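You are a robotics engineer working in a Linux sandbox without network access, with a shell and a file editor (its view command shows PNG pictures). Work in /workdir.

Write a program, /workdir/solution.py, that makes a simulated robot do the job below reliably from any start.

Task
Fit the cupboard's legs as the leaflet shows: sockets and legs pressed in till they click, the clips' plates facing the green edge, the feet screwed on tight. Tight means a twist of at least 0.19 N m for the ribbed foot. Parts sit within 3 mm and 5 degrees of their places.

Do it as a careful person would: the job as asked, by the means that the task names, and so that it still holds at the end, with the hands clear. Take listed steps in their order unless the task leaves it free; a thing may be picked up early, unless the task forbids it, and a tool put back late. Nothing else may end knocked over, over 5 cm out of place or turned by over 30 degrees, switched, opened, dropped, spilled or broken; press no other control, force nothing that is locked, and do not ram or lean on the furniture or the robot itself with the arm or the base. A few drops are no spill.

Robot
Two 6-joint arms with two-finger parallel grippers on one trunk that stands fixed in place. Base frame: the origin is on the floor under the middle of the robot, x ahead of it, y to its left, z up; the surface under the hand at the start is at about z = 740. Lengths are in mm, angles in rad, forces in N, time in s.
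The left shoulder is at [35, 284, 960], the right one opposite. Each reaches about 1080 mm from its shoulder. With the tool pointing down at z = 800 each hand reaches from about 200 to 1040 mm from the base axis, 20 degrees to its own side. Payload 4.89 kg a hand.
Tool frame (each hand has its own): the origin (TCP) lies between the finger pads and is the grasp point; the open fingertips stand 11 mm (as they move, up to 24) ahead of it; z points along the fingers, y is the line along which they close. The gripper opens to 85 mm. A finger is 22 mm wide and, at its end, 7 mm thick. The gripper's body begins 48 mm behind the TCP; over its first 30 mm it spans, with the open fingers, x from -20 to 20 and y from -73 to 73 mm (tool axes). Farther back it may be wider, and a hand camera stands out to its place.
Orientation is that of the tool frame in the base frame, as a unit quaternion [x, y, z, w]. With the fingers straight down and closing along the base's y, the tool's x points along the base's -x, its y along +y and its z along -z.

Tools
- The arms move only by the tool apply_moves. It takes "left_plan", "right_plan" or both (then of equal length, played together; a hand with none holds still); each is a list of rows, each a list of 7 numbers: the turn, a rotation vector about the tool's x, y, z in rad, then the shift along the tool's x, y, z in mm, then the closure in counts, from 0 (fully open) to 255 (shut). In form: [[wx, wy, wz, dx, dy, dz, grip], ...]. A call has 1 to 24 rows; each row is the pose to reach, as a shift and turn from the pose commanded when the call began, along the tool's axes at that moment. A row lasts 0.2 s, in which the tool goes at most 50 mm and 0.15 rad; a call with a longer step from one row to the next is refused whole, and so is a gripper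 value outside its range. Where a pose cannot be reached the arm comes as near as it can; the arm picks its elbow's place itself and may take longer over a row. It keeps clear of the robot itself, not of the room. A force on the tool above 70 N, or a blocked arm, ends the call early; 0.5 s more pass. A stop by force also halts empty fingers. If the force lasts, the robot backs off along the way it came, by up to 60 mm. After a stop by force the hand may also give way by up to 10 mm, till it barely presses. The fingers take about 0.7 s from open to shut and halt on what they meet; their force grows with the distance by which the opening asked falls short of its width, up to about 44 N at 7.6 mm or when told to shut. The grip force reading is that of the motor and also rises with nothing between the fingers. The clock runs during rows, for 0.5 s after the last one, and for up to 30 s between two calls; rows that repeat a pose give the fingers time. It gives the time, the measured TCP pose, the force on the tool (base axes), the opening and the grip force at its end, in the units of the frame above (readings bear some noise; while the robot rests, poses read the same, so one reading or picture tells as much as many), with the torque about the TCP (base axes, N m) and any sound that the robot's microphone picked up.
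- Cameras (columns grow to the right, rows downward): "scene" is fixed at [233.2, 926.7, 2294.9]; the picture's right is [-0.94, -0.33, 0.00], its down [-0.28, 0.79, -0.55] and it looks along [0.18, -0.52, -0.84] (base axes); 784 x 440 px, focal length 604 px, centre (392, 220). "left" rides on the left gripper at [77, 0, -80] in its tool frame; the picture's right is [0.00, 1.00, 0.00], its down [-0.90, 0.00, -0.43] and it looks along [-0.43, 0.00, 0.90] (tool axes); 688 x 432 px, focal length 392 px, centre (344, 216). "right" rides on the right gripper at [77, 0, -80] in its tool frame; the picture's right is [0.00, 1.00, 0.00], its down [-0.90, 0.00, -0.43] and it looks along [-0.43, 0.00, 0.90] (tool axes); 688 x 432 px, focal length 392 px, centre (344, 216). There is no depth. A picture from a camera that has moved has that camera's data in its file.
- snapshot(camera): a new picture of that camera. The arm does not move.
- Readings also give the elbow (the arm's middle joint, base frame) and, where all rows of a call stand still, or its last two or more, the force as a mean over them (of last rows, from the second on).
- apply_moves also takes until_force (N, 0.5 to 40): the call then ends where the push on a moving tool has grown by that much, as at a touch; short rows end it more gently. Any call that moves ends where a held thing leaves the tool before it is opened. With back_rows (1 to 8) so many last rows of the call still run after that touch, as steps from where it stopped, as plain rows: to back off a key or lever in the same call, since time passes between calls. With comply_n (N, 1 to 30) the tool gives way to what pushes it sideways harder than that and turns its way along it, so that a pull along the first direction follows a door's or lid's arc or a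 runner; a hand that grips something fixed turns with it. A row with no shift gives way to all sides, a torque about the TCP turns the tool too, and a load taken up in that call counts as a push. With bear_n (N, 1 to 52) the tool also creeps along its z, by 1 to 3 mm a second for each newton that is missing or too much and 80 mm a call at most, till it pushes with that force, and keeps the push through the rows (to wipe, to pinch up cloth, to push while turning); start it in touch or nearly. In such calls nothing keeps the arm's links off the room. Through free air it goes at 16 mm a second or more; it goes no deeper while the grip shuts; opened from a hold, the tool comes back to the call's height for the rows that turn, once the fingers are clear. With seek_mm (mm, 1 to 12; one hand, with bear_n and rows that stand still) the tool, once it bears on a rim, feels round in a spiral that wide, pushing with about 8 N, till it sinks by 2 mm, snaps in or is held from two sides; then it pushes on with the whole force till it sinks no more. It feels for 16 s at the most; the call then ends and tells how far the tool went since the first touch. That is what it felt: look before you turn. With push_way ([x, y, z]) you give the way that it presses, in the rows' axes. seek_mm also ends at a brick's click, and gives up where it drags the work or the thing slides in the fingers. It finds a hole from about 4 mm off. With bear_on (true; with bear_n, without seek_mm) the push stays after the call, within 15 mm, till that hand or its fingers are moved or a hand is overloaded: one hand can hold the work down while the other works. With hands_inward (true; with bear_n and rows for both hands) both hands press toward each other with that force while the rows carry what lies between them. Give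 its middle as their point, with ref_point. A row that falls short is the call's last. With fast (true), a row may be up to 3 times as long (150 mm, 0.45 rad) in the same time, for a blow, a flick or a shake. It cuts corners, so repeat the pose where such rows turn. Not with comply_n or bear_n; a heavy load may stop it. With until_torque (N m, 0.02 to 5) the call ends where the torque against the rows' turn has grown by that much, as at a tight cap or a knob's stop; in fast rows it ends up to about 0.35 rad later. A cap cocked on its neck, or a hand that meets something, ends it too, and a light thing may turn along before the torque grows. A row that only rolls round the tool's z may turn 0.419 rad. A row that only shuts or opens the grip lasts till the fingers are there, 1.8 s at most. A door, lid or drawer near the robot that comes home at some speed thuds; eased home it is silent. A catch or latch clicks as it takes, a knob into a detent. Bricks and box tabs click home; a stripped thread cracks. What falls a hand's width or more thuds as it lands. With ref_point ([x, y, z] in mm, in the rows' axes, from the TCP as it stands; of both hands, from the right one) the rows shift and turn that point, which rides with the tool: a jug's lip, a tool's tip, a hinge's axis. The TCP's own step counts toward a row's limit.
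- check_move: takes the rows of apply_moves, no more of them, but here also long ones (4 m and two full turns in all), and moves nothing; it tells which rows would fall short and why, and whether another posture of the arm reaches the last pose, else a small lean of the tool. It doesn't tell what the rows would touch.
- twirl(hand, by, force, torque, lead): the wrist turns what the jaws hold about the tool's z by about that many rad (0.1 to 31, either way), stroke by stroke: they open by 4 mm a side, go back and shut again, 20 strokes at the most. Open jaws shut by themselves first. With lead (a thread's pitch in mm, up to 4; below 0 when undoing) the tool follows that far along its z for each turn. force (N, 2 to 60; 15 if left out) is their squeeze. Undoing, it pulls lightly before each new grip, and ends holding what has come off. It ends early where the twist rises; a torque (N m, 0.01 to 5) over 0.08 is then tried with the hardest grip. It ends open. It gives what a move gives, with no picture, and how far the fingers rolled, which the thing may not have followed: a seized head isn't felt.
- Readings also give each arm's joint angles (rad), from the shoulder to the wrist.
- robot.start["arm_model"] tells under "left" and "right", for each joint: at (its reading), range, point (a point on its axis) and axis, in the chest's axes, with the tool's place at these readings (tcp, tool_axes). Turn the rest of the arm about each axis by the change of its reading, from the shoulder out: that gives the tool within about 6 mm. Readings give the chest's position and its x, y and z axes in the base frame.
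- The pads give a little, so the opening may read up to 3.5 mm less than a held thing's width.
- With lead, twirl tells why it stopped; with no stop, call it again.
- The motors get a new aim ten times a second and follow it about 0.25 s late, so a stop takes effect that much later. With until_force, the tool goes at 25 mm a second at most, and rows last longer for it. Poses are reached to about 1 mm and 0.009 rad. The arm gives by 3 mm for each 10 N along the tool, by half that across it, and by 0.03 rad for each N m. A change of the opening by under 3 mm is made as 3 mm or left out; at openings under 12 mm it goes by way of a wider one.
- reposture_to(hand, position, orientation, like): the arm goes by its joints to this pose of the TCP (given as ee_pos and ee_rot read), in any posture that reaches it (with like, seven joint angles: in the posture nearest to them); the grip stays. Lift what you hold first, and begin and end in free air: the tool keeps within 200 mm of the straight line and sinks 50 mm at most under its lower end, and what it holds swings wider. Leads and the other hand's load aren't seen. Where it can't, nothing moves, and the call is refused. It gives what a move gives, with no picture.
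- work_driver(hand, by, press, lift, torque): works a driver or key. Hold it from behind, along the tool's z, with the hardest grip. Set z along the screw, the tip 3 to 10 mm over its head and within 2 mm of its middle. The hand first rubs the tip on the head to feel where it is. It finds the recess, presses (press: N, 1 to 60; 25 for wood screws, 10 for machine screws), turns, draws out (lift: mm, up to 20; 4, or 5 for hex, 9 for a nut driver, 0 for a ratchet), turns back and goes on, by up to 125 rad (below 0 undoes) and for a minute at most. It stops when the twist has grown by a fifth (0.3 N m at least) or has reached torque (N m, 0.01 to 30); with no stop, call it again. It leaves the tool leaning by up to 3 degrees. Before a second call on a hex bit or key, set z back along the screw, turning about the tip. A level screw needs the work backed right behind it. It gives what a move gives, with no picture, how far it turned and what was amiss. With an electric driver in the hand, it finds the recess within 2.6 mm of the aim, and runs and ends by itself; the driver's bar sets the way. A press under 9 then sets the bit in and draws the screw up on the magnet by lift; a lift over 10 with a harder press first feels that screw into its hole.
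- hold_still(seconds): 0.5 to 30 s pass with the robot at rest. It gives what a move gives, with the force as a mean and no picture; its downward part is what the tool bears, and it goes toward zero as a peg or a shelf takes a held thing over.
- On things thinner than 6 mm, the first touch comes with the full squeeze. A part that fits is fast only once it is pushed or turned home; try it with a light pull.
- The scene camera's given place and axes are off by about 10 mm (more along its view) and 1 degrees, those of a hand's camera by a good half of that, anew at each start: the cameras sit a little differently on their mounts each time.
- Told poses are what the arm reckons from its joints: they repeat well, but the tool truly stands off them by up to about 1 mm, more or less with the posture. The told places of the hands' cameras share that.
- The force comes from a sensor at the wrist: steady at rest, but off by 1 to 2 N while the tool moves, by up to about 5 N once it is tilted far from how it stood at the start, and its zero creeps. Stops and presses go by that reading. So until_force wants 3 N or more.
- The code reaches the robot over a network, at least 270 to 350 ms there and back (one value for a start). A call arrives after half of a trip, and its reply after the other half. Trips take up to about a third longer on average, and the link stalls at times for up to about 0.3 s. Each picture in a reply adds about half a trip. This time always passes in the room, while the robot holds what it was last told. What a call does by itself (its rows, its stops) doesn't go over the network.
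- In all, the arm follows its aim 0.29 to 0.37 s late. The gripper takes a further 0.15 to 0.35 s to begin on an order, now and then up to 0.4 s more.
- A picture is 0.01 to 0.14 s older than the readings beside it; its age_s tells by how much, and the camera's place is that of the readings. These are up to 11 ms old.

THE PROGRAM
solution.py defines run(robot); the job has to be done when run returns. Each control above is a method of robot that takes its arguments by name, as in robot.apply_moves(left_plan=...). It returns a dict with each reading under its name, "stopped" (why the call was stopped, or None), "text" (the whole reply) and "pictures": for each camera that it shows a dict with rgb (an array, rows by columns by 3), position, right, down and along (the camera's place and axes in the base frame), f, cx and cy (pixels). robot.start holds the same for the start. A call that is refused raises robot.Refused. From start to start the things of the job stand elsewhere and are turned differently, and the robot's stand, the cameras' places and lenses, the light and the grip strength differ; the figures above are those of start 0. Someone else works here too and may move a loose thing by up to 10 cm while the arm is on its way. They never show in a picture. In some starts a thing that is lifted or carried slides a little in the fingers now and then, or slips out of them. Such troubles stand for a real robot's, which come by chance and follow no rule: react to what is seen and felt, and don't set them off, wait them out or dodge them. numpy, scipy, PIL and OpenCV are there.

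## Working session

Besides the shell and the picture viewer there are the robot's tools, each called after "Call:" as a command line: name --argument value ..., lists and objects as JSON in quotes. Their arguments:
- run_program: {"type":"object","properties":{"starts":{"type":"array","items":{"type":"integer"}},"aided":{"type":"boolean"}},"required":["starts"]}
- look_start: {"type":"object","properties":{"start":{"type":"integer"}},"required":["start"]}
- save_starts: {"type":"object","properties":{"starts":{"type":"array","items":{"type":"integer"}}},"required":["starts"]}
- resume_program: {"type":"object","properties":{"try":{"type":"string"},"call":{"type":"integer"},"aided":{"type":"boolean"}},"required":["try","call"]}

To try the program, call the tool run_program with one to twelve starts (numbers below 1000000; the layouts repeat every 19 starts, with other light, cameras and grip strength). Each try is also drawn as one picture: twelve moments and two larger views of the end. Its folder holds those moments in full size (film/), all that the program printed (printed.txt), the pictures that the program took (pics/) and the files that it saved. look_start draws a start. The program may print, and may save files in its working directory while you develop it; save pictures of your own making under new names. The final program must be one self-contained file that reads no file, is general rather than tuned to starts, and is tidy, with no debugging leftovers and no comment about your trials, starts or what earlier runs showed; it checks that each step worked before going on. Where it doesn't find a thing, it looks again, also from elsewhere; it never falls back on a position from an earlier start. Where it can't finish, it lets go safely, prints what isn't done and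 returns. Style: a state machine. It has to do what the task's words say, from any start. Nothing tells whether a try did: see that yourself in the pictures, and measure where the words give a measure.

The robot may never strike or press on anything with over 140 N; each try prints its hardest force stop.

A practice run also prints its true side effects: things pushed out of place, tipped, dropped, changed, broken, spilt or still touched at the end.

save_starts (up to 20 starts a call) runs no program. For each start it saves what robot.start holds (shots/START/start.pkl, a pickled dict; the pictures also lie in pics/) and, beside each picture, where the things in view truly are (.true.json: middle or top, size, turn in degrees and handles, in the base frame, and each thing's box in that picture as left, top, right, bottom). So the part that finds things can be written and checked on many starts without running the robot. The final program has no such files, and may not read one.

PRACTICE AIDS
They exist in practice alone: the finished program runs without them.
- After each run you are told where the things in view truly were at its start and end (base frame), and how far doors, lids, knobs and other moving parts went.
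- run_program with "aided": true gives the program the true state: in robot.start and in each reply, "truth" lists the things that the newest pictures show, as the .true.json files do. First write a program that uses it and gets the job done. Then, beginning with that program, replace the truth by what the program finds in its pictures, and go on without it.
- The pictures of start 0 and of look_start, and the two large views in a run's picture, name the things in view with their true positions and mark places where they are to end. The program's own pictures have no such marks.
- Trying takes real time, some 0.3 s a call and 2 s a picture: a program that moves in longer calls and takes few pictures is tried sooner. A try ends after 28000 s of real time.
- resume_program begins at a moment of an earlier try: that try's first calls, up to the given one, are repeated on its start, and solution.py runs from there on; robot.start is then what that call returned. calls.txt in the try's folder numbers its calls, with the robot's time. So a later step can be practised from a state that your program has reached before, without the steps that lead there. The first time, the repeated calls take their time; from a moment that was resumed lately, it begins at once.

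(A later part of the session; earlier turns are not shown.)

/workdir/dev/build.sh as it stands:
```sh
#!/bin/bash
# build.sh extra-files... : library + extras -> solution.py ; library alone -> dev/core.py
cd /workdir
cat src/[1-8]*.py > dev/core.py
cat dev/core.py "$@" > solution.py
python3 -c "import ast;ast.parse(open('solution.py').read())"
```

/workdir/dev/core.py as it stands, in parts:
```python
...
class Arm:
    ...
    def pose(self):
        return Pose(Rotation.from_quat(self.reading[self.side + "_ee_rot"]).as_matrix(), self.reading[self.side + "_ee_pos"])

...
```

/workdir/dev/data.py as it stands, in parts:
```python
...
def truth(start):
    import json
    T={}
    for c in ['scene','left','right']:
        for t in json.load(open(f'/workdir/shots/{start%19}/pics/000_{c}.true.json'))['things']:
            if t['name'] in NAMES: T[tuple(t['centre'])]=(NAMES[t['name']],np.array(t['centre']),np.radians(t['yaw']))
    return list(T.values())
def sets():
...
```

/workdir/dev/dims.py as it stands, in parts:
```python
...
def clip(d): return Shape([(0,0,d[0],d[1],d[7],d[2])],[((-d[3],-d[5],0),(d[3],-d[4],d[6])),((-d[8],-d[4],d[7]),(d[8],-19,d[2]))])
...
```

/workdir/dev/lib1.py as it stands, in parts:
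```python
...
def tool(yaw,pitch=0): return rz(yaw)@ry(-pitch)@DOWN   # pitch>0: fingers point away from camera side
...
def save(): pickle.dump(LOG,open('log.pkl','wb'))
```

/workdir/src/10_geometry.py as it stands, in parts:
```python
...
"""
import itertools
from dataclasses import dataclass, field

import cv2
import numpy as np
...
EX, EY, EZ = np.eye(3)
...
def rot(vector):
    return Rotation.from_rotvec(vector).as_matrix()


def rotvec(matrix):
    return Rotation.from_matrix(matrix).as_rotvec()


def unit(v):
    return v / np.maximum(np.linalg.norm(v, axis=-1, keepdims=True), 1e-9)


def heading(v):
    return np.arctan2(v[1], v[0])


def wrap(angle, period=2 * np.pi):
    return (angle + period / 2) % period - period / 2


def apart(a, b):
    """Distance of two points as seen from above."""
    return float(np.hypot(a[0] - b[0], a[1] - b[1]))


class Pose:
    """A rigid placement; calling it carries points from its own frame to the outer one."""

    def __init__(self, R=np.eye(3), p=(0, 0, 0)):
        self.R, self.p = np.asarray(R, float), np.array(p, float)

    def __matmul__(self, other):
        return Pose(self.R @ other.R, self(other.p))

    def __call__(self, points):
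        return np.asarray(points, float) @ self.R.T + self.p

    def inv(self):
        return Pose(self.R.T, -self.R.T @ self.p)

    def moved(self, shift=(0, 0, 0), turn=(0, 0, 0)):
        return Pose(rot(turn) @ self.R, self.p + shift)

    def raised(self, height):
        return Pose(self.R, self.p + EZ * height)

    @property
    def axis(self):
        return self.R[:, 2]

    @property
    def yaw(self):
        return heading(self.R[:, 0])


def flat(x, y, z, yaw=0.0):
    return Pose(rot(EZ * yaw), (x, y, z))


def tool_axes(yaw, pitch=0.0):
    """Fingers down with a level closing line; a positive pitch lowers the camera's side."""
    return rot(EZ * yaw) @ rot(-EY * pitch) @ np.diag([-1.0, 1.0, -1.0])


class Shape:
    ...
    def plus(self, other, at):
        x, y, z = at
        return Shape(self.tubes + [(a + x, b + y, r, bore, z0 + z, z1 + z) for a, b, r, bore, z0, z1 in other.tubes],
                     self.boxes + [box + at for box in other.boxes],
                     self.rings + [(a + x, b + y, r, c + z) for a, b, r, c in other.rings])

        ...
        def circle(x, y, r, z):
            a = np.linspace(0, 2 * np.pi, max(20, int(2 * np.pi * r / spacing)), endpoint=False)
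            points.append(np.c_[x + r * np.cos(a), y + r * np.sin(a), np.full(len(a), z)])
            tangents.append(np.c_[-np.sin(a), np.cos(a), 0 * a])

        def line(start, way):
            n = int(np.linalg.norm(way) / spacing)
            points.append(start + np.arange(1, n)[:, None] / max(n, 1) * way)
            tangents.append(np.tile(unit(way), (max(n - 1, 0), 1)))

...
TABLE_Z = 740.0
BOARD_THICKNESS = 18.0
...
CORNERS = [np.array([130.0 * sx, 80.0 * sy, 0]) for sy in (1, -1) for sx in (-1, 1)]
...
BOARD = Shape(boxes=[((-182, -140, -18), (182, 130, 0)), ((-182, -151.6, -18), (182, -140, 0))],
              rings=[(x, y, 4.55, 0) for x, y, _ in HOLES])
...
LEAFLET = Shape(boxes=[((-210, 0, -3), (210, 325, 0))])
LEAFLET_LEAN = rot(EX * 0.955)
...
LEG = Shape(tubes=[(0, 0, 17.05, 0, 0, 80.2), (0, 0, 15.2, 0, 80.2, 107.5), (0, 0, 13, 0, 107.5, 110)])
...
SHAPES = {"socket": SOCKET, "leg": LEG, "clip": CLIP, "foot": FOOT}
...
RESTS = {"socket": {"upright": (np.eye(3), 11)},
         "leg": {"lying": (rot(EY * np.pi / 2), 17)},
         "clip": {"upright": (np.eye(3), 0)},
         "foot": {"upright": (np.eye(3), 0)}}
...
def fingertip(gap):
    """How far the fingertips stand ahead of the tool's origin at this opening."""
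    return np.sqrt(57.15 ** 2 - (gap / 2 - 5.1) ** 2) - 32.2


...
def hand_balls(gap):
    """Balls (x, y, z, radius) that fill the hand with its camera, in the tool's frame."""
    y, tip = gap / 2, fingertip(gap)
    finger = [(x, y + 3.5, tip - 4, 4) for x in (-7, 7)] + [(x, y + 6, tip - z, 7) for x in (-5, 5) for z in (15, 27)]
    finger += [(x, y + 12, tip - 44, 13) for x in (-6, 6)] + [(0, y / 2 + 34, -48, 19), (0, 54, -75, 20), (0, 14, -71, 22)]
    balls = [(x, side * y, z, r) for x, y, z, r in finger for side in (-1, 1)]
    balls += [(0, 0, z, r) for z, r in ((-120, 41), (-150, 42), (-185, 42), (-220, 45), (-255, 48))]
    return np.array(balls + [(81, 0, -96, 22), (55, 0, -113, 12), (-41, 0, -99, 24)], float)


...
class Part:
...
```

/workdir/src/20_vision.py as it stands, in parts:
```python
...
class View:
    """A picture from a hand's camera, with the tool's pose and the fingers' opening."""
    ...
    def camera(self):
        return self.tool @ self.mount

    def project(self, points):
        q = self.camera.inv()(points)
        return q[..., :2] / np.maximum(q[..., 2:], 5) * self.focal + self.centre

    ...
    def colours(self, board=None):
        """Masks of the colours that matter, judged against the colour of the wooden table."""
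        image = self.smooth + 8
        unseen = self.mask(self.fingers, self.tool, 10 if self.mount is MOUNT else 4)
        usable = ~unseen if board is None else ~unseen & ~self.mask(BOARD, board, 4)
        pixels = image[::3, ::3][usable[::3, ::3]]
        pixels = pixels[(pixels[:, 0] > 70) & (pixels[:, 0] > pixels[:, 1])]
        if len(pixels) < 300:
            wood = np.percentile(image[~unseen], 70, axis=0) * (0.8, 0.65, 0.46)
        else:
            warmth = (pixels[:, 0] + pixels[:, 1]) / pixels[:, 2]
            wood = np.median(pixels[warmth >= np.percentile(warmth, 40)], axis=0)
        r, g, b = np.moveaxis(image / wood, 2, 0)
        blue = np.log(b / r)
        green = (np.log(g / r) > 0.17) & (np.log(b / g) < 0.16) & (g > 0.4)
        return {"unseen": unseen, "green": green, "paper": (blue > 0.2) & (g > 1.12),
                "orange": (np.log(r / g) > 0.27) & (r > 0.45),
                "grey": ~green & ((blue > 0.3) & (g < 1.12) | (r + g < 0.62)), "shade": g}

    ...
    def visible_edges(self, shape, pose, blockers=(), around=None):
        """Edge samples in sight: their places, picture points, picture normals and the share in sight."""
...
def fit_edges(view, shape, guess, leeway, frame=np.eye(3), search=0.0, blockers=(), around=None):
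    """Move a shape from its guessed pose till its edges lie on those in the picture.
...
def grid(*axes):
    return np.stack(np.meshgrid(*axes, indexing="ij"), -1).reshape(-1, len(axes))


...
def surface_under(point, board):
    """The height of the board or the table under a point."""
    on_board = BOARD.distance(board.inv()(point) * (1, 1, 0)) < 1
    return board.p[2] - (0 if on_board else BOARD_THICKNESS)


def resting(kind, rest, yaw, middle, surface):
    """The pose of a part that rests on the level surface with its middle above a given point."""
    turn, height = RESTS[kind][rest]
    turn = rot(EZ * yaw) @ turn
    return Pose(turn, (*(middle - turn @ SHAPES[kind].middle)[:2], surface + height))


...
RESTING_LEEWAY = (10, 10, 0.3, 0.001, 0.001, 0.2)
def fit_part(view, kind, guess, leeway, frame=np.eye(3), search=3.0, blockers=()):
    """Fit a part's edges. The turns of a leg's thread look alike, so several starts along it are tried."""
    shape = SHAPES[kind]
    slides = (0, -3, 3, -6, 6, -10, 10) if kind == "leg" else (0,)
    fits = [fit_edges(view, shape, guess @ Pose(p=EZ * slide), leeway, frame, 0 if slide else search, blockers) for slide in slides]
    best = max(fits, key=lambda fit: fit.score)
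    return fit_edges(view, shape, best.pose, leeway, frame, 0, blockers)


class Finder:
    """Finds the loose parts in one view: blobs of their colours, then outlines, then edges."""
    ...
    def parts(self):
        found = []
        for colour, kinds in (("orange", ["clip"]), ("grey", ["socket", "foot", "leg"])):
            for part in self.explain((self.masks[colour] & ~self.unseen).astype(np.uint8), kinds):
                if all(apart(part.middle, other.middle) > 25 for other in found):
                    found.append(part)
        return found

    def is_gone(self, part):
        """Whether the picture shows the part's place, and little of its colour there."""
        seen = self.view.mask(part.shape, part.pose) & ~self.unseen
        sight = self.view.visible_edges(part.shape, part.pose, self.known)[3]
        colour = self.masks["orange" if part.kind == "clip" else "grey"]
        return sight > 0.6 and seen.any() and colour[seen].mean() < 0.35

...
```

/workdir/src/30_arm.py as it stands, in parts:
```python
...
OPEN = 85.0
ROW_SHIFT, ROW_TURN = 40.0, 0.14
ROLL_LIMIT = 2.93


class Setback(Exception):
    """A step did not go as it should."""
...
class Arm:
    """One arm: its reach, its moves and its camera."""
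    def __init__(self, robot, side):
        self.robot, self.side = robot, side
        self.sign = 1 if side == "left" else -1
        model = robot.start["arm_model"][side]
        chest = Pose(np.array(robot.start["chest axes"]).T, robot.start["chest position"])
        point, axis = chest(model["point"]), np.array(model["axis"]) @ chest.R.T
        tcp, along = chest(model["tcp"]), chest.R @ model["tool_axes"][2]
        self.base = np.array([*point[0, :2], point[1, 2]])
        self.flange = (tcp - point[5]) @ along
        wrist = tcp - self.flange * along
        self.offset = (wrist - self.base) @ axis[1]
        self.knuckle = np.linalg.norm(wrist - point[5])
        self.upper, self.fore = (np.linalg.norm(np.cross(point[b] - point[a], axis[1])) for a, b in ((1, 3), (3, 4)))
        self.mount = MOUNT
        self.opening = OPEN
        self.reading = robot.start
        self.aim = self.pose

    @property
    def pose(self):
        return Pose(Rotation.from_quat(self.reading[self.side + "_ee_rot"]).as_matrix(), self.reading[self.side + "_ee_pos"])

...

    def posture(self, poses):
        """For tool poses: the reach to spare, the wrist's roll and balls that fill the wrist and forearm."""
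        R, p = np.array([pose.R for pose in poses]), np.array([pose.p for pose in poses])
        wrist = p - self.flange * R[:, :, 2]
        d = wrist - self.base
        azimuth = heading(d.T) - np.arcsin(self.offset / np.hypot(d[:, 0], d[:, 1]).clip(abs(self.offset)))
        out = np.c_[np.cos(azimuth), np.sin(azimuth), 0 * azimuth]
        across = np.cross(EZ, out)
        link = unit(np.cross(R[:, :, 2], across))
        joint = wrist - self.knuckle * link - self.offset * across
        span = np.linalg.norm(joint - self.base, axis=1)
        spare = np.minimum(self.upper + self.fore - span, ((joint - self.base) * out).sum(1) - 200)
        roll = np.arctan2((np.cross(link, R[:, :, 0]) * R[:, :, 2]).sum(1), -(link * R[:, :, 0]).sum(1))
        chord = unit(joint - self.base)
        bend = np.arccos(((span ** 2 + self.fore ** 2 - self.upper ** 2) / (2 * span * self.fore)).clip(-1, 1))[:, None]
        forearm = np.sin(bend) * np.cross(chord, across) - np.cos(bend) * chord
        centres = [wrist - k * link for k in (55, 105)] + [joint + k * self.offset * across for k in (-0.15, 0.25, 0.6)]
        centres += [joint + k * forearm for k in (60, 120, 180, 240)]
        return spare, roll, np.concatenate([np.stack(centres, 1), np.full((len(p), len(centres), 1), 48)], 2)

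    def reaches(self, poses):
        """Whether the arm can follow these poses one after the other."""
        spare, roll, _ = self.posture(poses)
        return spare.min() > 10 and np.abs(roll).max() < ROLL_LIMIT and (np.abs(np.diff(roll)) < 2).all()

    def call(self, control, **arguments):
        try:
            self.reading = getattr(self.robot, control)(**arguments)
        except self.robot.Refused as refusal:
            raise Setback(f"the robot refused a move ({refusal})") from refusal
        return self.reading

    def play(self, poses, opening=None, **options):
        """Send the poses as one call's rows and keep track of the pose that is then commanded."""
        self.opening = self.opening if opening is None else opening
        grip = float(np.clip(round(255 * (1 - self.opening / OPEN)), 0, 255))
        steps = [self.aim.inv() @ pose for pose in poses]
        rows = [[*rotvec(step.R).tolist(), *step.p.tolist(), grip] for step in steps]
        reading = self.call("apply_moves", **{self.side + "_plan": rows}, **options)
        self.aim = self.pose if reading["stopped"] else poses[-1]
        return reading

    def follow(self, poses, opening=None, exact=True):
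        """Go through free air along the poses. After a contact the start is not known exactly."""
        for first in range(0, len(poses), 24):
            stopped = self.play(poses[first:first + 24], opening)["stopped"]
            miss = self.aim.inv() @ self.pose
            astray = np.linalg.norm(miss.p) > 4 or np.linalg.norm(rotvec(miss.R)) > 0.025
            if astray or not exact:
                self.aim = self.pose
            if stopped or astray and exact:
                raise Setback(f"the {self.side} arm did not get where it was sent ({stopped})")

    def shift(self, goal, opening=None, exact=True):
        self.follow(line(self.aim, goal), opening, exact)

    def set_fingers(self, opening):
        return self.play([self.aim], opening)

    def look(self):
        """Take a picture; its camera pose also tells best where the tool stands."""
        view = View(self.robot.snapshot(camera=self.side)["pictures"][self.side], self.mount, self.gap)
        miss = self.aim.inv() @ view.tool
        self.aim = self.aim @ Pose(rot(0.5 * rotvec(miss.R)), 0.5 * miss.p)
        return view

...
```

```bash
cd /workdir && sed -i 's/(np.log(r \/ g) > 0.27) & (r > 0.45)/(np.log(r \/ g) > 0.15) \& (r > 0.3)/' src/20_vision.py && bash dev/build.sh && cd dev && cat > legs.py <<'EOF'
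from data import *
from PIL import Image
tiles=[]
for s,side,b,V in sets():
    if s not in (18,4,8): continue
    for i,v in enumerate(V):
        if v.tag!='close': continue
        for k,c,yaw in truth(s):
            if k!='leg' or v.camera.inv()(c)[2]>215 or v.camera.inv()(c)[2]<100: continue
            ps=resting(k,'lying',yaw,c,b.p[2]-18)
            if v.visible_edges(LEG,ps)[3]<.9: continue
            fits=[fit_edges(v,LEG,ps@Pose(p=EZ*d),RESTING_LEEWAY) for d in (-8,-6,-4,-2,0,2,4,6,8)]
            print(s,side,i,[(round((ps.inv()@f.pose).p[2],1).item(),round(f.score,2)) for f in fits])
            f=fit_edges(v,LEG,ps,RESTING_LEEWAY,search=2)
            K=3; u=v.project(c); d=v.project(c+f.pose.axis)-u; a=heading(d)
            A=K*np.array([[np.cos(a),np.sin(a)],[-np.sin(a),np.cos(a)]]); M=np.c_[A,np.array([420,150])-A@u]
            im=cv2.warpAffine(v.rgb,M,(840,300),flags=cv2.INTER_CUBIC)
            for q in v.visible_edges(LEG,f.pose)[1]: cv2.circle(im,tuple(np.round(M@[*q,1]).astype(int).tolist()),1,(0,255,0),-1)
            tiles.append(im)
tiles=tiles[:6]
Image.fromarray(np.vstack([np.hstack(tiles[i:i+2]) for i in range(0,6,2)])).save('/workdir/tmp/m.png')
EOF
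python3 legs.py
```

```text
4 left 8 [(-8.3, 0.53), (-5.7, 0.58), (-3.4, 0.55), (-1.3, 0.7), (-1.3, 0.7), (1.6, 0.67), (4.8, 0.56), (6.3, 0.52), (8.7, 0.45)]
4 left 9 [(-8.7, 0.67), (-5.7, 0.68), (-4.2, 0.72), (-1.3, 0.69), (0.1, 0.86), (0.1, 0.86), (4.4, 0.61), (4.9, 0.58), (7.8, 0.56)]
4 right 8 [(-8.6, 0.54), (-6.9, 0.58), (-4.0, 0.6), (-0.1, 0.82), (-0.1, 0.81), (0.7, 0.67), (3.7, 0.61), (5.4, 0.54), (8.4, 0.52)]
4 right 9 [(-8.6, 0.67), (-5.7, 0.7), (-4.1, 0.7), (-1.2, 0.66), (-0.1, 0.87), (-0.1, 0.87), (4.4, 0.57), (5.8, 0.6), (8.8, 0.55)]
8 left 8 [(-7.6, 0.55), (-6.0, 0.54), (-4.6, 0.53), (-1.5, 0.58), (-0.9, 0.62), (1.9, 0.6), (3.4, 0.55), (6.6, 0.5), (8.0, 0.44)]
8 left 9 [(-7.9, 0.57), (-5.0, 0.59), (-4.8, 0.62), (-1.9, 0.59), (0.8, 0.78), (0.8, 0.79), (3.3, 0.62), (6.2, 0.57), (7.7, 0.52)]
8 left 15 [(-8.5, 0.62), (-5.5, 0.62), (-4.1, 0.66), (-2.6, 0.63), (1.4, 0.82), (1.4, 0.81), (2.5, 0.66), (5.9, 0.51), (7.4, 0.49)]
8 right 8 [(-8.6, 0.57), (-5.9, 0.56), (-4.2, 0.63), (-0.9, 0.7), (-0.8, 0.68), (1.9, 0.68), (3.7, 0.54), (5.2, 0.59), (8.2, 0.53)]
8 right 9 [(-7.8, 0.61), (-6.3, 0.65), (-5.0, 0.66), (-0.9, 0.67), (-0.9, 0.66), (1.6, 0.74), (3.4, 0.53), (6.4, 0.52), (7.9, 0.54)]
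18 left 8 [(-7.9, 0.52), (-6.4, 0.62), (-3.5, 0.53), (-1.2, 0.62), (-1.2, 0.62), (1.5, 0.56), (3.0, 0.52), (6.3, 0.47), (7.8, 0.43)]
18 left 9 [(-8.0, 0.58), (-6.5, 0.56), (-3.5, 0.59), (-2.1, 0.65), (-0.6, 0.68), (2.0, 0.77), (3.4, 0.66), (5.3, 0.59), (8.3, 0.54)]
18 left 13 [(-8.6, 0.52), (-5.7, 0.55), (-4.6, 0.52), (-0.5, 0.66), (-0.5, 0.66), (2.5, 0.65), (4.0, 0.52), (6.0, 0.5), (7.6, 0.45)]
18 right 8 [(-8.3, 0.45), (-5.3, 0.49), (-3.9, 0.51), (-2.4, 0.54), (0.4, 0.66), (2.3, 0.63), (4.1, 0.54), (5.8, 0.54), (8.7, 0.51)]
18 right 9 [(-8.7, 0.57), (-5.8, 0.6), (-3.7, 0.6), (0.0, 0.87), (0.0, 0.87), (0.1, 0.83), (4.0, 0.56), (5.5, 0.55), (8.4, 0.51)]
18 right 12 [(-8.3, 0.56), (-6.4, 0.51), (-4.1, 0.53), (-2.3, 0.59), (0.4, 0.78), (2.8, 0.66), (2.8, 0.66), (5.9, 0.58), (8.9, 0.55)]
```

View /workdir/tmp/m.png

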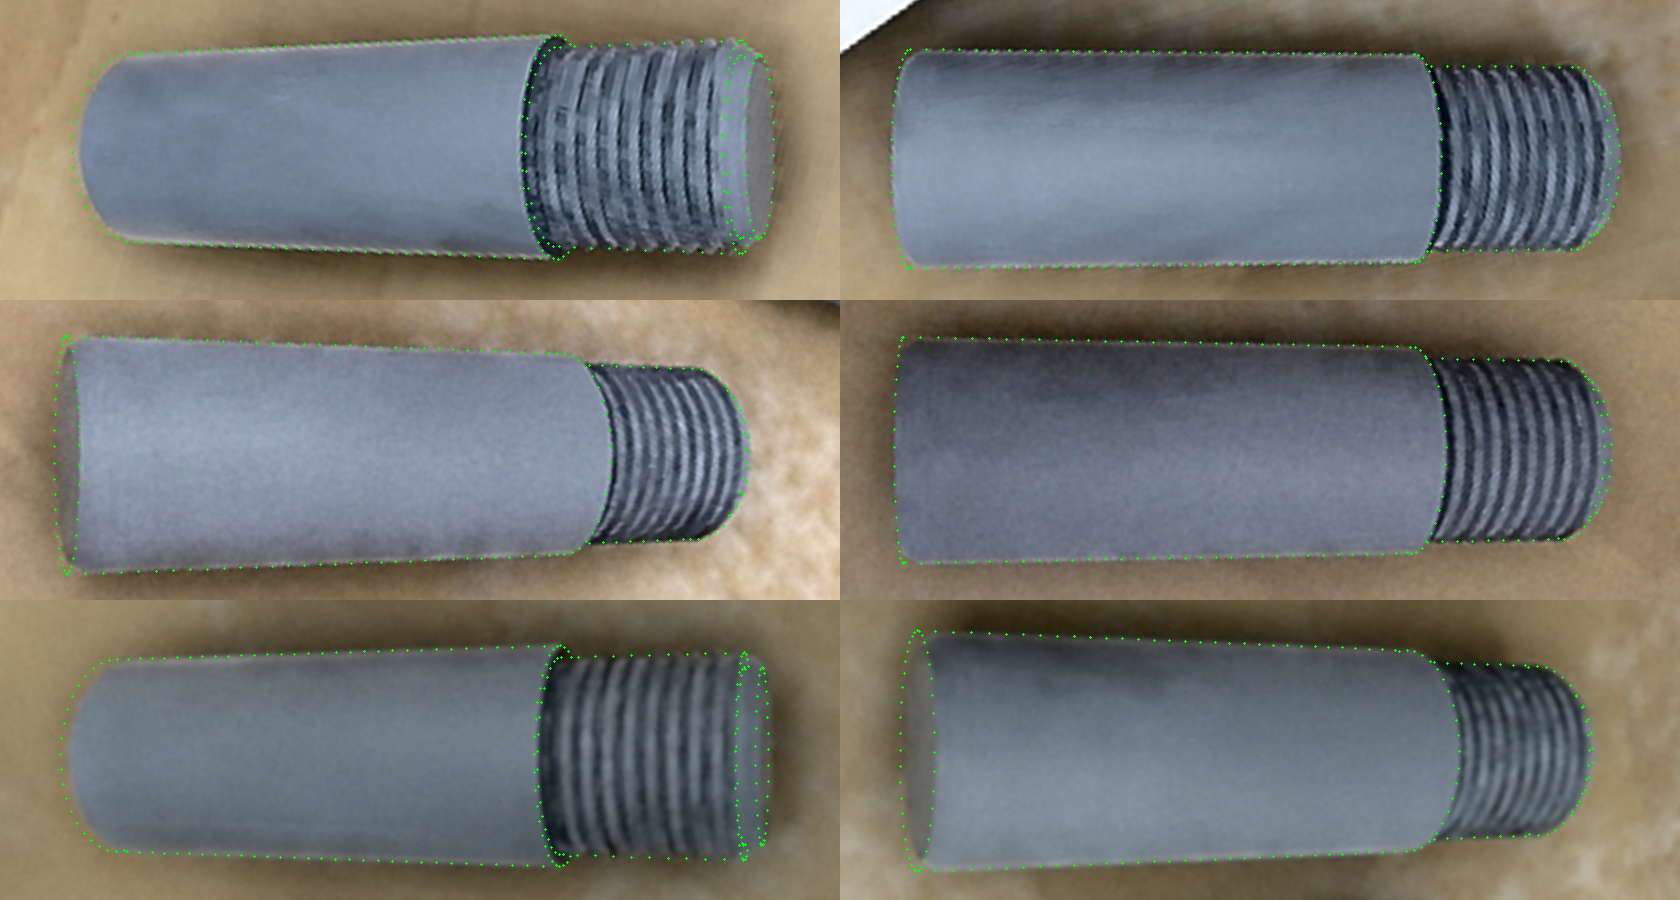

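```bash
cd /workdir && python3 - <<'EOF'
s=open('src/20_vision.py').read()
s=s.replace('slides = (0, -3, 3, -6, 6, -10, 10) if kind == "leg" else (0,)','slides = range(-10, 11, 2) if kind == "leg" else [0]')
open('src/20_vision.py','w').write(s)
s=open('src/10_geometry.py').read()
s=s.replace("from dataclasses import dataclass, field\n","from dataclasses import dataclass, field\nfrom enum import Enum, auto\n")
s=s.replace("""(0, 54, -75, 20), (0, 14, -71, 22)]
""","""(0, 54, -75, 20), (0, 14, -71, 22)]
    finger += [(x, 8, -55, 7) for x in (-13, 13)]
""")
open('src/10_geometry.py','w').write(s)

s=open('src/30_arm.py').read()
s=s.replace("""        self.reading = robot.start
        self.aim = self.pose
""","""        self.reading = robot.start
        self.aim = self.pose
        self.level = None           # the height of the board's face as this arm reckons it
        self.clicked = False
        self.rest_pose = Pose(tool_axes(self.sign * 0.4), (450, self.sign * 570, 1080))
""")
s=s.replace('''    def posture(self, poses):''','''    @property
    def twist(self):
        return self.reading[self.side + "_ft_torque"][2]

    def posture(self, poses):''')
a=s.index("    def call(self"); 
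s=s[:a]+'''    def call(self, control, **arguments):
        try:
            self.reading = getattr(self.robot, control)(**arguments)
        except self.robot.Refused as refusal:
            raise Setback(f"the robot refused a move ({refusal})") from refusal
        self.clicked |= bool(re.search(r"heard:.*(snap|click)", self.reading["text"]))
        return self.reading

    def play(self, poses, opening=None, **options):
        """Send the poses as one call's rows; gives why the call was stopped, if it was."""
        self.opening = self.opening if opening is None else opening
        grip = float(np.clip(round(255 * (1 - self.opening / OPEN)), 0, 255))
        steps = [self.aim.inv() @ pose for pose in poses]
        rows = [[*rotvec(step.R).tolist(), *step.p.tolist(), grip] for step in steps]
        stopped = self.call("apply_moves", **{self.side + "_plan": rows}, **options)["stopped"]
        self.aim = self.pose if stopped else poses[-1]
        return stopped

    def follow(self, poses, exact=True):
        """Go through free air along the poses. After a contact their start is not known exactly."""
        for first in range(0, len(poses), 24):
            stopped = self.play(poses[first:first + 24])
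            miss = self.aim.inv() @ self.pose
            astray = np.linalg.norm(miss.p) > 4 or np.linalg.norm(rotvec(miss.R)) > 0.025
            if astray or not exact:
                self.aim = self.pose
            if stopped or astray and exact:
                raise Setback(f"the {self.side} arm did not get where it was sent ({stopped})")

    def shift(self, goal):
        self.follow(line(self.aim, goal))

    def lift(self, height):
        """Draw straight up from a contact."""
        self.follow(line(self.aim, self.aim.raised(height), shift=20), exact=False)

    def feel(self, goal, force):
        """Go slowly toward the goal till something is touched; gives whether it was."""
        step = max(3, np.linalg.norm(goal.p - self.aim.p) / 23)
        return bool(self.play(line(self.aim, goal, shift=step), until_force=force))

    def set_fingers(self, opening):
        if opening != self.opening or abs(self.gap - opening) > 3:
            self.play([self.aim], opening)

    def twirl(self, by, lead):
        """Turn what stands between the fingers, lightly; gives whether the twist rose."""
        reading = self.call("twirl", hand=self.side, by=by, lead=lead, force=15, torque=0.07)
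        self.aim, self.opening = self.pose, self.gap
        return bool(reading["stopped"])

    def roll_to(self, goal):
        """Turn about the vertical, the way round that the wrist allows."""
        now, then = self.posture([self.aim, goal])[1]
        self.follow(line(self.aim, goal, now - then))

    def look(self):
        """Take a picture; its camera pose also tells best where the tool stands."""
        view = View(self.robot.snapshot(camera=self.side)["pictures"][self.side], self.mount, self.gap)
        miss = self.aim.inv() @ view.tool
        self.aim = self.aim @ Pose(rot(0.5 * rotvec(miss.R)), 0.5 * miss.p)
        return view

    def viewpoint(self, target, distance, yaw, pitch):
        """The tool pose that has the target in the middle of the picture."""
        axes = tool_axes(yaw, pitch)
        return Pose(axes, target - axes @ self.mount(EZ * distance))


def placed(balls, poses):
    """Balls given in the tool's frame, at each of the tool's poses."""
    R, p = np.array([pose.R for pose in poses]), np.array([pose.p for pose in poses])
    centres = balls[:, :3] @ R.transpose(0, 2, 1) + p[:, None]
    return np.concatenate([centres, np.broadcast_to(balls[:, 3:], (*centres.shape[:2], 1))], 2)


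def distance_to(shape, pose, balls):
    """For each row of balls, its least distance from a shape, as far as it is under FAR."""
    near = np.linalg.norm(balls[..., :3] - pose(shape.middle), axis=-1) - balls[..., 3] < shape.size + FAR
    distance = np.full(near.shape, FAR)
    if near.any():
        distance[near] = shape.distance(pose.inv()(balls[near, :3])) - balls[near, 3]
    return distance.min(-1)


class Space:
    """What stands in the arms' way, and routes around it."""

    def __init__(self, things, floor):
        self.things, self.floor = things, floor

    def gaps(self, arm, poses, opening, load=None):
        """For each pose, how far the arm and its load are from the table, the other arm's side and each thing."""
        own = hand_balls(opening)
        if load is not None:
            own = np.vstack([own, np.c_[load, np.zeros(len(load))]])
        balls = np.concatenate([placed(own, poses), arm.posture(poses)[2]], 1)
        sides = [balls[..., 2] - self.floor, arm.sign * balls[..., 1] + 400]
        return np.array([(side - balls[..., 3]).min(1) for side in sides]
                        + [distance_to(shape, pose, balls) for shape, pose in self.things]).T.clip(None, FAR)

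    def cost(self, arm, poses, openings, least=1.2):
        """How awkward each pose is for the arm; infinite where it can't be taken."""
        spare, roll, _ = arm.posture(poses)
        able = np.flatnonzero((spare > 14) & (np.abs(roll) < ROLL_LIMIT - 0.06))
        cost = np.full(len(poses), np.inf)
        if len(able):
            gaps = np.min([self.gaps(arm, [poses[k] for k in able], opening) for opening in openings], axis=0)
            crowding = ((1 - gaps / 20).clip(0) ** 2).sum(1)
            strain = (1 - spare[able] / 70).clip(0) ** 2 + 0.3 * (roll[able] / np.pi) ** 4
            cost[able] = np.where(gaps.min(1) > least, 2 * crowding + strain, np.inf)
        return cost

    def route(self, arm, goal, load=None):
        """Poses that take the tool up, across and down to the goal clear of everything, or None."""
        start = arm.aim
        margins = np.minimum(self.gaps(arm, [start, goal], arm.gap, load) - 1, 18)
        turn = wrap(heading(goal.R[:, 1]) - heading(start.R[:, 1]))
        homeward = [unit((arm.base - pose.p) * (1, 1, 0)) for pose in (start, goal)]
        top = max(start.p[2], goal.p[2])
        for back, lift in sorted(itertools.product((0, 80, 160, 240), (0, 25, 50, 80, 120, 170, 230)), key=sum):
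            over = [Pose(pose.R, (*(pose.p + back * way)[:2], top + lift)) for pose, way in zip((start, goal), homeward)]
            for spin in (turn, turn - np.copysign(2 * np.pi, turn)):
                legs = [((start, over[0]), margins[0]), ((*over, spin), 18), ((over[1], goal), margins[1])]
                legs = [(leg, margin) for leg, margin in legs if len(leg) == 3 or np.linalg.norm(leg[0].p - leg[1].p) > 1]
                poses = [pose for leg, _ in legs for pose in line(*leg)]
                if arm.reaches(poses) and all((self.gaps(arm, line(*leg, shift=15), arm.gap, load) >= margin).all()
                                              for leg, margin in legs):
                    return poses
        return None
'''
s=s.replace("ROLL_LIMIT = 2.93\n","ROLL_LIMIT = 2.96\nFAR = 40.0\n")
open('src/30_arm.py','w').write(s)
s=open('src/10_geometry.py').read()
s=s.replace("import itertools\n","import itertools\nimport re\n")
open('src/10_geometry.py','w').write(s)
EOF
cat > src/40_bench.py <<'EOF'

# ----------------------------------------------------------------------------------- the bench

@dataclass
class Recipe:
    """How one kind of part is held and fitted. Heights are along its axis."""
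    corners: tuple      # the corners that take one
    grips: tuple        # the stretches that the fingers can hold: width and height on the part
    seat: float         # its height above the board when it is home
    entry: float        # how far above home it first meets its counterpart
    loose: float        # how far above home it stands when it is merely set in
    hover: float        # how far above home it is held for aiming
    turns: int          # at how many turns about its axis it may be set in


# In the leaflet's order.
RECIPES = {"socket": Recipe((0, 1, 2, 3), ((42.8, 17),), seat=0, entry=11, loose=4.5, hover=50, turns=4),
           "leg": Recipe((0, 1, 2, 3), ((34, 58),), seat=5.5, entry=22.5, loose=3, hover=45, turns=24),
           "clip": Recipe((2, 3), ((42, 14),), seat=28, entry=87.5, loose=0, hover=112, turns=1),
           "foot": Recipe((0, 1, 2, 3), ((55.5, 40),), seat=85.7, entry=30, loose=9, hover=70, turns=12)}


@dataclass(eq=False)
class Slot:
    """The place of one part on the board."""
    kind: str
    corner: np.ndarray
    filled: bool = False        # a part stands in it
    fast: bool = False          # that part has clicked or is screwed tight
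    done: bool = False          # it was seen to sit right
    efforts: int = 0

    @property
    def home(self):
        return Pose(p=self.corner + EZ * RECIPES[self.kind].seat)

    def empty(self):
        self.filled, self.fast, self.done, self.efforts = False, False, False, 0


BOARD_LEEWAY = (2, 2, 0.2, 0.0005, 0.0005, 0.004)


class Bench:
    """What is known of the board, of the parts on and around it, and of the leaflet."""

    def __init__(self):
        self.board = self.leaflet = None
        self.loose = []
        self.slots = [Slot(kind, CORNERS[k]) for kind, recipe in RECIPES.items() for k in recipe.corners]

    @property
    def table(self):
        return self.board.p[2] - BOARD_THICKNESS

    def due(self):
        """The slots that are left of the leaflet's present step."""
        left = [slot for slot in self.slots if not slot.done]
        return [slot for slot in left if slot.kind == left[0].kind]

    def built(self, without=None):
        """The board and the parts that stand on it, each with its pose."""
        return [(BOARD, self.board)] + [
            (SHAPES[slot.kind], (self.board @ slot.home).raised(0 if slot.fast or slot.done else RECIPES[slot.kind].loose))
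            for slot in self.slots if slot.filled and slot is not without]

    def space(self, without=None):
        things = [(LEAFLET, self.leaflet)] if self.leaflet else []
        if self.board is None:
            return Space(things, TABLE_Z + 60)
        things += self.built(without) + [(part.shape, part.pose) for part in self.loose if part is not without]
        return Space(things, self.table)

    def may_lie_at(self, place):
        """Whether a place is on the table and not under the leaflet."""
        if self.leaflet:
            x, y, _ = flat(*self.leaflet.p, self.leaflet.yaw).inv()(place)
            if abs(x) < 215 and y > 5:
                return False
        return 280 < place[0] < 1150 and abs(place[1]) < 750

    def observe(self, view):
        """Bring the list of loose parts up to date with a picture; gives those that it shows."""
        finder = Finder(view, self.board, self.built()[1:], self.may_lie_at)
        seen = []
        for part in finder.parts():
            same = [old for old in self.loose if apart(old.middle, part.middle) < 33]
            if all(part.merit > old.merit - 0.1 or finder.is_gone(old) for old in same):
                self.loose = [old for old in self.loose if old not in same] + [part]
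            seen.append(part)
        self.loose = [part for part in self.loose if part in seen or not finder.is_gone(part)]
        return seen

    def track_board(self, view, corner, blockers=()):
        """Fit the board afresh around one of its corners; gives whether it was found there."""
        shape = BOARD
        for slot in self.slots:
            if slot.done and slot.kind in ("socket", "leg"):
                shape = shape.plus(SHAPES[slot.kind], slot.home.p)
        blockers = [*blockers, *((part.shape, part.pose) for part in self.loose), *self.built()[1 + sum(
            slot.done and slot.kind in ("socket", "leg") for slot in self.slots):]]
        for search, slack in ((2, 1), (12, 6)):
            fit = fit_edges(view, shape, self.board, np.multiply(BOARD_LEEWAY, (slack, slack, 1, 1, 1, slack)),
                            search=search, blockers=blockers, around=(self.board(corner), 170))
            if fit.score > 0.55:
                x, y, _ = fit.pose(corner) - rot(EZ * fit.pose.yaw) @ corner
                self.board = flat(x, y, self.board.p[2], fit.pose.yaw)
                return True
        return False
EOF
cat > src/50_plan.py <<'EOF'

# ------------------------------------------------------------------------------------ planning

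PITCHES = (0, 0.25, -0.25, 0.5, -0.5, 0.7, -0.7, 0.785, -0.785, 0.9, -0.9)
CIRCLE = np.radians(np.arange(0, 360, 15))
SPREAD = 20.0       # how much wider than a part the fingers open to take it
RELEASE = 14.0      # and to let it go


@dataclass
class Grasp:
    arm: Arm
    part: Part
    tool: Pose
    width: float
    cost: float = 0.0

    @property
    def held(self):
        return self.tool.inv() @ self.part.pose

    @property
    def outlook(self):
        """Where the tool waits, with all of the part in sight."""
        return self.tool.raised(45) @ Pose(p=-40 * EZ)


@dataclass
class Goal:
    """Where a part is to go: a slot, with the part's pose on the board, or a place to put it down."""
    slot: Slot
    pose: Pose
    cost: float
    rest: str = ""


def lean(tool):
    return np.arccos(np.clip(-tool.axis[2], -1, 1))


def finger_places(part, board):
    """The tool poses, each as deep as it can be, that have the part between the fingers; with the widths."""
    upright = abs(part.pose.axis[2]) > 0.99
    yaws = part.pose.yaw + CIRCLE if upright else heading(part.pose.axis) + np.array([0, np.pi])
    attitudes = [tool_axes(yaw, pitch) for yaw in yaws for pitch in PITCHES]
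    depths = (11, 9, 7, 5, 3)
    for width, height in RECIPES[part.kind].grips:
        pinch = part.pose(EZ * height)
        tools = [Pose(axes, pinch + axes[:, 2] * (depth - fingertip(width))) for axes in attitudes for depth in depths]
        balls = placed(hand_balls(width + 5) + (0, 0, 1, 0), tools)
        above = (balls[..., 2] - balls[..., 3]).min(1) - surface_under(pinch, board)
        free = ((distance_to(part.shape, part.pose, balls) > 1.2) & (above > 3)).reshape(-1, len(depths))
        for k in np.flatnonzero(free.any(1)):
            yield tools[k * len(depths) + free[k].argmax()], width


def grasps(bench, arms, part):
    """The ways in which the arms can take a part, the easiest first."""
    options = list(finger_places(part, bench.board))
    space, found = bench.space(without=part), []
    for arm, width in itertools.product(arms, {width for _, width in options}):
        ways = [Grasp(arm, part, tool, width) for tool, w in options if w == width]
        cost = space.cost(arm, [way.tool for way in ways], (width, width + SPREAD))
        cost += space.cost(arm, [way.outlook for way in ways], (width + SPREAD,), least=12)
        cost += space.cost(arm, [way.tool.raised(22) @ Pose(p=-20 * EZ) for way in ways], (width + SPREAD,)) / 2
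        for way, awkward in zip(ways, cost):
            camera_low = max(0, -way.tool.R[2, 0])
            plate_hidden = part.kind == "clip" and way.tool.axis @ part.pose.R[:, 1] > -0.3
            way.cost = awkward + 2 * lean(way.tool) ** 2 + 1.5 * camera_low ** 2 + 1.5 * plate_hidden
        found += [way for way in ways if np.isfinite(way.cost)]
    return sorted(found, key=lambda way: way.cost)


def placing_cost(space, arm, tools, width, hover):
    """How awkward it is to bring a part down to each of these tool poses and let it go."""
    leans = np.array([lean(tool) for tool in tools])
    cost = np.where(leans < 1.0, 2 * leans ** 2, np.inf)
    for height, openings in ((0, (width, width + RELEASE)), (hover / 2, (width + RELEASE,)), (hover, (width + RELEASE,))):
        able = np.flatnonzero(np.isfinite(cost))
        if len(able):
            cost[able] += space.cost(arm, [tools[k].raised(height) for k in able], openings) / (3 if height else 1)
    return cost


def best_slot(bench, grasp, held):
    """The easiest slot for the part as it is held, or None."""
    recipe = RECIPES[grasp.part.kind]
    turns = [Pose(rot(EZ * 2 * np.pi * k / recipe.turns)) for k in range(recipe.turns)]
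    goals = [Goal(slot, slot.home @ turn, apart(bench.board(slot.corner), grasp.part.middle) / 400 - bench.board(slot.corner)[0] / 500)
             for slot in bench.due() if not slot.filled for turn in turns]
    tools = [bench.board @ goal.pose @ held.inv() for goal in goals]
    for goal, cost in zip(goals, placing_cost(bench.space(without=grasp.part), grasp.arm, tools, grasp.width, recipe.hover)):
        goal.cost += cost
    return min((goal for goal in goals if np.isfinite(goal.cost)), key=lambda goal: goal.cost, default=None)


def direct_grasp(bench, arm, part, enough=6):
    """The best grasp by which this arm can take a part straight to a slot, or None."""
    found = []
    for grasp in grasps(bench, [arm], part):
        goal = best_slot(bench, grasp, grasp.held)
        if goal:
            grasp.cost += goal.cost
            found.append(grasp)
            if len(found) == enough:
                break
    return min(found, key=lambda grasp: grasp.cost, default=None)


def free_spots(bench, part):
    """Level places with room around them, the handiest for both arms first."""
    others = [other.middle for other in bench.loose if other is not part] + [bench.board(corner) for corner in CORNERS]
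    spots = [bench.board((x, y, 0)) for x, y in grid((0, -45, 45), (0, -55, 55))]
    spots += [np.array((x, y, bench.table)) for x, y in grid(np.arange(440, 850, 45), np.arange(-450, 451, 45))
              if BOARD.distance(bench.board.inv()((x, y, bench.table))) > 70]
    room = [min(apart(spot, other) for other in others) for spot in spots]
    ranked = sorted(zip(spots, room), key=lambda entry: apart(entry[0], (560, 0)) - 3 * min(entry[1], 130))
    return [spot for spot, room in ranked if room > 85 and bench.may_lie_at(spot + 100 * EX)]


def best_stopover(bench, arms, grasp, held, onward=True):
    """Where to put the held part down so that it can be fitted from there, or None."""
    part = grasp.part
    space, tries = bench.space(without=part), 0
    rest = next(iter(RESTS[part.kind]))
    for spot in free_spots(bench, part):
        poses = [resting(part.kind, rest, yaw, spot, spot[2]) for yaw in CIRCLE]
        costs = placing_cost(space, grasp.arm, [pose @ held.inv() for pose in poses], grasp.width, 45)
        order = [k for k in np.argsort(costs) if np.isfinite(costs[k])]
        for k in order[::3]:
            trial = copy.copy(bench)
            trial.loose = [other for other in bench.loose if other is not part]
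            if not onward or any(direct_grasp(trial, arm, Part(part.kind, rest, poses[k]), 1) for arm in arms):
                return Goal(None, poses[k], costs[k], rest)
            tries += 1
            if tries > 12:
                return None
    return None
EOF
sed -i 's/^import itertools$/import copy\nimport itertools/' src/10_geometry.py
python3 - <<'EOF'
s=open('/workdir/src/10_geometry.py').read()
s=s.replace('''    @property
    def middle(self):
        return self.pose(self.shape.middle)
''','''    @property
    def middle(self):
        return self.pose(self.shape.middle)

    @property
    def merit(self):
        return self.score + 0.2 * self.detail
''')
open('/workdir/src/10_geometry.py','w').write(s)
EOF
bash dev/build.sh; cat > dev/testplan.py <<'EOF'
from data import *
import json,time
class R: pass
def load(s):
    r=R(); r.start=pickle.load(open(f'/workdir/shots/{s}/start.pkl','rb'))
    arms=[Arm(r,x) for x in ('left','right')]
    b=Bench(); T={}
    for c in ['scene','left','right']:
        for t in json.load(open(f'/workdir/shots/{s}/pics/000_{c}.true.json'))['things']: T[t['name']]=t
    t=T['cupboard base']; b.board=flat(*t['centre'][:2],758,np.radians(t['yaw']))@Pose(p=EY*10.5)
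    if 'leaflet' in T:
        t=T['leaflet']; b.leaflet=flat(*t['centre'][:2],740,np.radians(t['yaw']))@Pose(LEAFLET_LEAN,(0,-97,0))
    for k,c,y in truth(s):
        rest=list(RESTS[k])[0]; b.loose.append(Part(k,rest,resting(k,rest,y,c,740)))
    return arms,b
if __name__=='__main__':
  for s in map(int,sys.argv[1:]):
    arms,b=load(s); out=[]; t0=time.time(); cur=arms[0]
    while b.due():
        kind=b.due()[0].kind; parts=[p for p in b.loose if p.kind==kind]
        if not parts:
            for x in b.due(): x.filled=x.done=x.fast=True
            out.append('none'); continue
        G=[g for p in parts for a in arms if (g:=direct_grasp(b,a,p))]
        if G:
            g=min(G,key=lambda g:g.cost+(g.arm is not cur)*.7); goal=best_slot(b,g,g.held); cur=g.arm
            out.append(f'{kind[0]}{g.arm.side[0].upper()}{np.degrees(lean(g.tool)):.0f}/{g.cost:.1f}')
            goal.slot.filled=goal.slot.done=goal.slot.fast=True; b.loose.remove(g.part)
        else:
            p=parts[0]; gs=grasps(b,arms,p); goal=None
            for g in gs[:40:8]:
                goal=best_stopover(b,arms,g,g.held)
                if goal: break
            if goal: out.append(f'STAGE {kind}'); p.pose=goal.pose
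            else: out.append(f'FAIL {kind} {p.middle.round()} {len(gs)}'); b.loose.remove(p)
    print(s,'%.0fs'%(time.time()-t0),' '.join(out),flush=True)
EOF
cd dev; (python3 testplan.py 0 1 2 3 4 5 6 7 8 9 > ../tmp/a.txt 2>&1 &) ; python3 testplan.py 10 11 12 13 14 15 16 17 18; sleep 20; cat ../tmp/a.txt
```

```text
10 4s sL0/-0.1 sL0/0.2 sL0/0.7 sR0/0.3 lL45/2.7 lL40/3.7 STAGE leg lL45/2.8 STAGE leg lL45/2.9 cL29/4.7 cR29/4.7 fR0/-0.9 fR0/-0.6 fR0/-0.1 fL14/0.6
11 4s sL0/-0.0 sL14/0.5 sL0/0.5 sR0/0.7 lR40/2.8 lL40/2.5 lL40/3.5 STAGE leg lL52/3.3 cL29/4.3 cL29/4.4 fL0/-0.7 fR0/-0.7 fR0/-0.1 fL14/0.3
12 4s sL0/0.0 sL0/0.2 sL0/0.2 sR29/1.4 lR40/2.8 lL40/2.7 lL40/3.9 STAGE leg lL45/2.9 cL29/4.8 cR29/4.5 fR0/-1.1 fR0/-0.2 fL0/-0.7 fL0/-0.3
13 4s sL0/-0.1 sL0/-0.0 sL0/0.0 sR0/0.1 lR40/2.9 lR45/3.0 lL40/3.9 STAGE leg lL40/3.7 cL29/4.4 cR29/4.3 fR0/-0.8 fR0/-0.5 fL0/-1.0 fL0/-0.3
14 4s sL0/0.0 sL0/0.1 sL0/0.2 sL14/0.4 lL40/4.2 lL40/4.4 lR40/3.9 STAGE leg lR40/3.5 cR29/4.7 cL29/4.5 fL0/-1.1 fL0/-0.9 fR0/-1.1 fR0/-0.3
15 5s sL0/0.6 sR0/0.2 sR0/0.9 sL14/1.0 lL40/3.1 lR45/3.3 lL40/4.0 lR52/8.5 cR29/4.8 cR29/6.2 fR0/-0.7 fR0/-0.6 fR0/-0.5 fR0/-0.5
16 4s sL0/0.1 sL0/0.3 sR0/-0.3 sR0/0.2 lR40/2.8 lL45/2.6 lL40/4.6 FAIL leg [ 962. -255.  757.] 0 none cL29/4.4 cR29/6.5 fR0/-0.8 fR14/-0.4 fR0/-0.4 fL14/-0.5
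17 4s sL0/0.3 sL0/0.5 sL14/0.6 sR0/0.7 lR45/2.7 lR45/3.3 lL40/3.3 FAIL leg [851. 136. 757.] 0 none cL29/4.5 cR29/4.6 fR0/-0.9 fR0/-0.5 fL0/-1.0 fL0/-0.2
18 4s sL0/0.3 sL14/0.4 sL14/0.4 sR0/0.9 lR40/2.7 lL45/2.6 STAGE leg lL40/3.5 STAGE leg lL45/2.9 cL29/6.0 cR29/7.0 fR0/-0.4 fR14/-0.3 fL0/-0.1 fR29/1.7
0 4s sL0/-0.1 sL0/0.2 sL0/0.2 sR0/0.4 lR45/2.8 lR40/3.2 lL40/3.1 STAGE leg lL40/3.1 cL29/4.9 cR29/4.9 fR0/-0.7 fR0/-0.6 fR0/-0.5 fL0/-0.2
1 5s sL0/0.1 sL0/0.2 sL0/0.4 sR0/0.6 lR45/2.8 lL40/2.6 lL40/3.9 STAGE leg lL45/2.9 cR29/5.6 cL29/6.4 fL0/-0.9 fL0/-0.6 fL0/-0.6 fL0/-0.2
2 4s sL0/0.2 sL0/0.5 sR0/0.1 sR0/0.5 lR40/3.4 lL40/3.3 STAGE leg lL40/3.1 STAGE leg lL45/3.1 cL29/4.3 cR29/4.3 fR0/-1.1 fR0/-0.8 fR0/-0.8 fL14/-0.4
3 4s sL0/0.1 sL0/0.1 sL0/0.2 sR0/0.4 lR40/2.8 lR40/3.2 lL45/3.2 FAIL leg [ 994. -176.  757.] 0 none cL29/4.4 cL29/4.4 fL0/-0.8 fL0/-0.6 fR0/-0.7 fR0/-0.3
4 4s sL0/0.1 sL0/0.3 sL0/0.5 sR0/0.5 lR45/2.6 lR40/3.2 lL40/3.5 STAGE leg lR45/2.8 cR29/4.7 cR29/4.8 fR0/-0.5 fL0/-1.0 fR0/-0.2 fL29/1.5
5 4s sL0/0.3 sL14/0.6 sL0/0.6 sR0/0.7 lL45/2.6 lL45/3.3 lL40/4.3 STAGE leg lL40/3.0 cL29/4.6 cR29/4.9 fR0/-0.5 fR0/-0.5 fR14/0.6 fL0/0.0
6 4s sL0/0.1 sL0/0.1 sL0/0.3 sL14/0.5 lR45/2.6 lR40/3.6 lL40/4.7 STAGE leg lR45/2.8 cR29/4.3 cR29/4.6 fR0/-0.8 fR0/-0.6 fR0/-0.5 fL0/-0.4
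7 5s sL0/0.0 sL0/0.3 sL0/0.4 sR0/0.3 lR40/2.6 lR45/3.0 lR45/3.4 lL45/3.3 cL29/4.8 cR29/4.7 fR0/-0.8 fR0/-0.7 fR0/-0.6 fR0/-0.4
8 3s sL0/-0.1 sL0/0.1 sR0/-0.2 sL14/1.4 lL45/2.9 lR45/2.8 STAGE leg lR40/3.5 STAGE leg lR45/2.9 cR29/4.2 cL29/6.5 fL0/-1.0 fL0/-0.5 fR0/-0.6 fR29/1.3
9 3s sL0/0.1 sL0/0.3 sR0/-0.2 sR0/0.3 lR40/2.8 lR45/2.9 lR45/5.9 STAGE leg lR40/3.0 cR29/4.3 cL29/4.2 fL0/-0.8 fL0/-0.2 fR14/-0.6 fL29/1.8
```

```bash
cd /workdir && python3 - <<'EOF'
s=open('src/50_plan.py').read()
s=s.replace("""    attitudes = [tool_axes(yaw, pitch) for yaw in yaws for pitch in PITCHES]
""","""    rolls = (0, 0.26, -0.26) if part.kind == "leg" and not upright else (0,)
    attitudes = [rot(part.pose.axis * roll) @ tool_axes(yaw, pitch) for yaw in yaws for pitch in PITCHES for roll in rolls]
""")
s=s.replace("""        return self.tool.inv() @ self.part.pose
""","""        \"\"\"The part's pose in the tool's frame; a round part is reckoned from the fingers' closing line.\"\"\"
        held = self.tool.inv() @ self.part.pose
        if self.part.kind in ("leg", "foot"):
            held = held @ Pose(rot(EZ * wrap(heading(held.R[1]) - np.pi / 2, np.pi)))
        return held
""")
s=s.replace("""            way.cost = awkward + 2 * lean(way.tool) ** 2 + 1.5 * camera_low ** 2 + 1.5 * plate_hidden""",
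"""            askew = abs(way.tool.R[2, 1]) > 0.1
            way.cost = awkward + 2 * lean(way.tool) ** 2 + 1.5 * (camera_low ** 2 + plate_hidden + askew)""")
open('src/50_plan.py','w').write(s)
s=open('src/10_geometry.py').read()
s=s.replace("finger += [(x, 8, -55, 7) for x in (-13, 13)]","finger += [(x, 8, -52, 7) for x in (-17, 17)]")
open('src/10_geometry.py','w').write(s)
EOF
bash dev/build.sh; cd dev; cat > t2.py <<'EOF'
from testplan import *
for s,c in ((16,(962,-255)),(17,(851,136)),(3,(994,-176))):
    arms,b=load(s); p=min(b.loose,key=lambda p:apart(p.middle,c)); print(s,p.middle,np.degrees(heading(p.pose.axis)),'leaflet',b.leaflet.p,np.degrees(b.leaflet.yaw), flat(*b.leaflet.p,b.leaflet.yaw).inv()(p.middle))
    sp=b.space(p)
    for tool,w in finger_places(p,b.board):
        for a in arms:
            g=Grasp(a,p,tool,w); spare,roll,_=a.posture([tool,g.outlook])
            if spare.min()>0: print('  ',a.side,tool.axis.round(2),'x',tool.R[:,0].round(1),'spare',spare.round(),'roll',roll.round(1),[ (int(x.argmin()),x.min().round(1).item()) for x in sp.gaps(a,[tool,g.outlook],w+20)])
EOF
python3 t2.py | head -60
```

```text
Traceback (most recent call last):
  File "/workdir/dev/t2.py", line 3, in <module>
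    arms,b=load(s); p=min(b.loose,key=lambda p:apart(p.middle,c)); print(s,p.middle,np.degrees(heading(p.pose.axis)),'leaflet',b.leaflet.p,np.degrees(b.leaflet.yaw), flat(*b.leaflet.p,b.leaflet.yaw).inv()(p.middle))
                                                                                                                               ^^^^^^^^^^^
AttributeError: 'NoneType' object has no attribute 'p'
```

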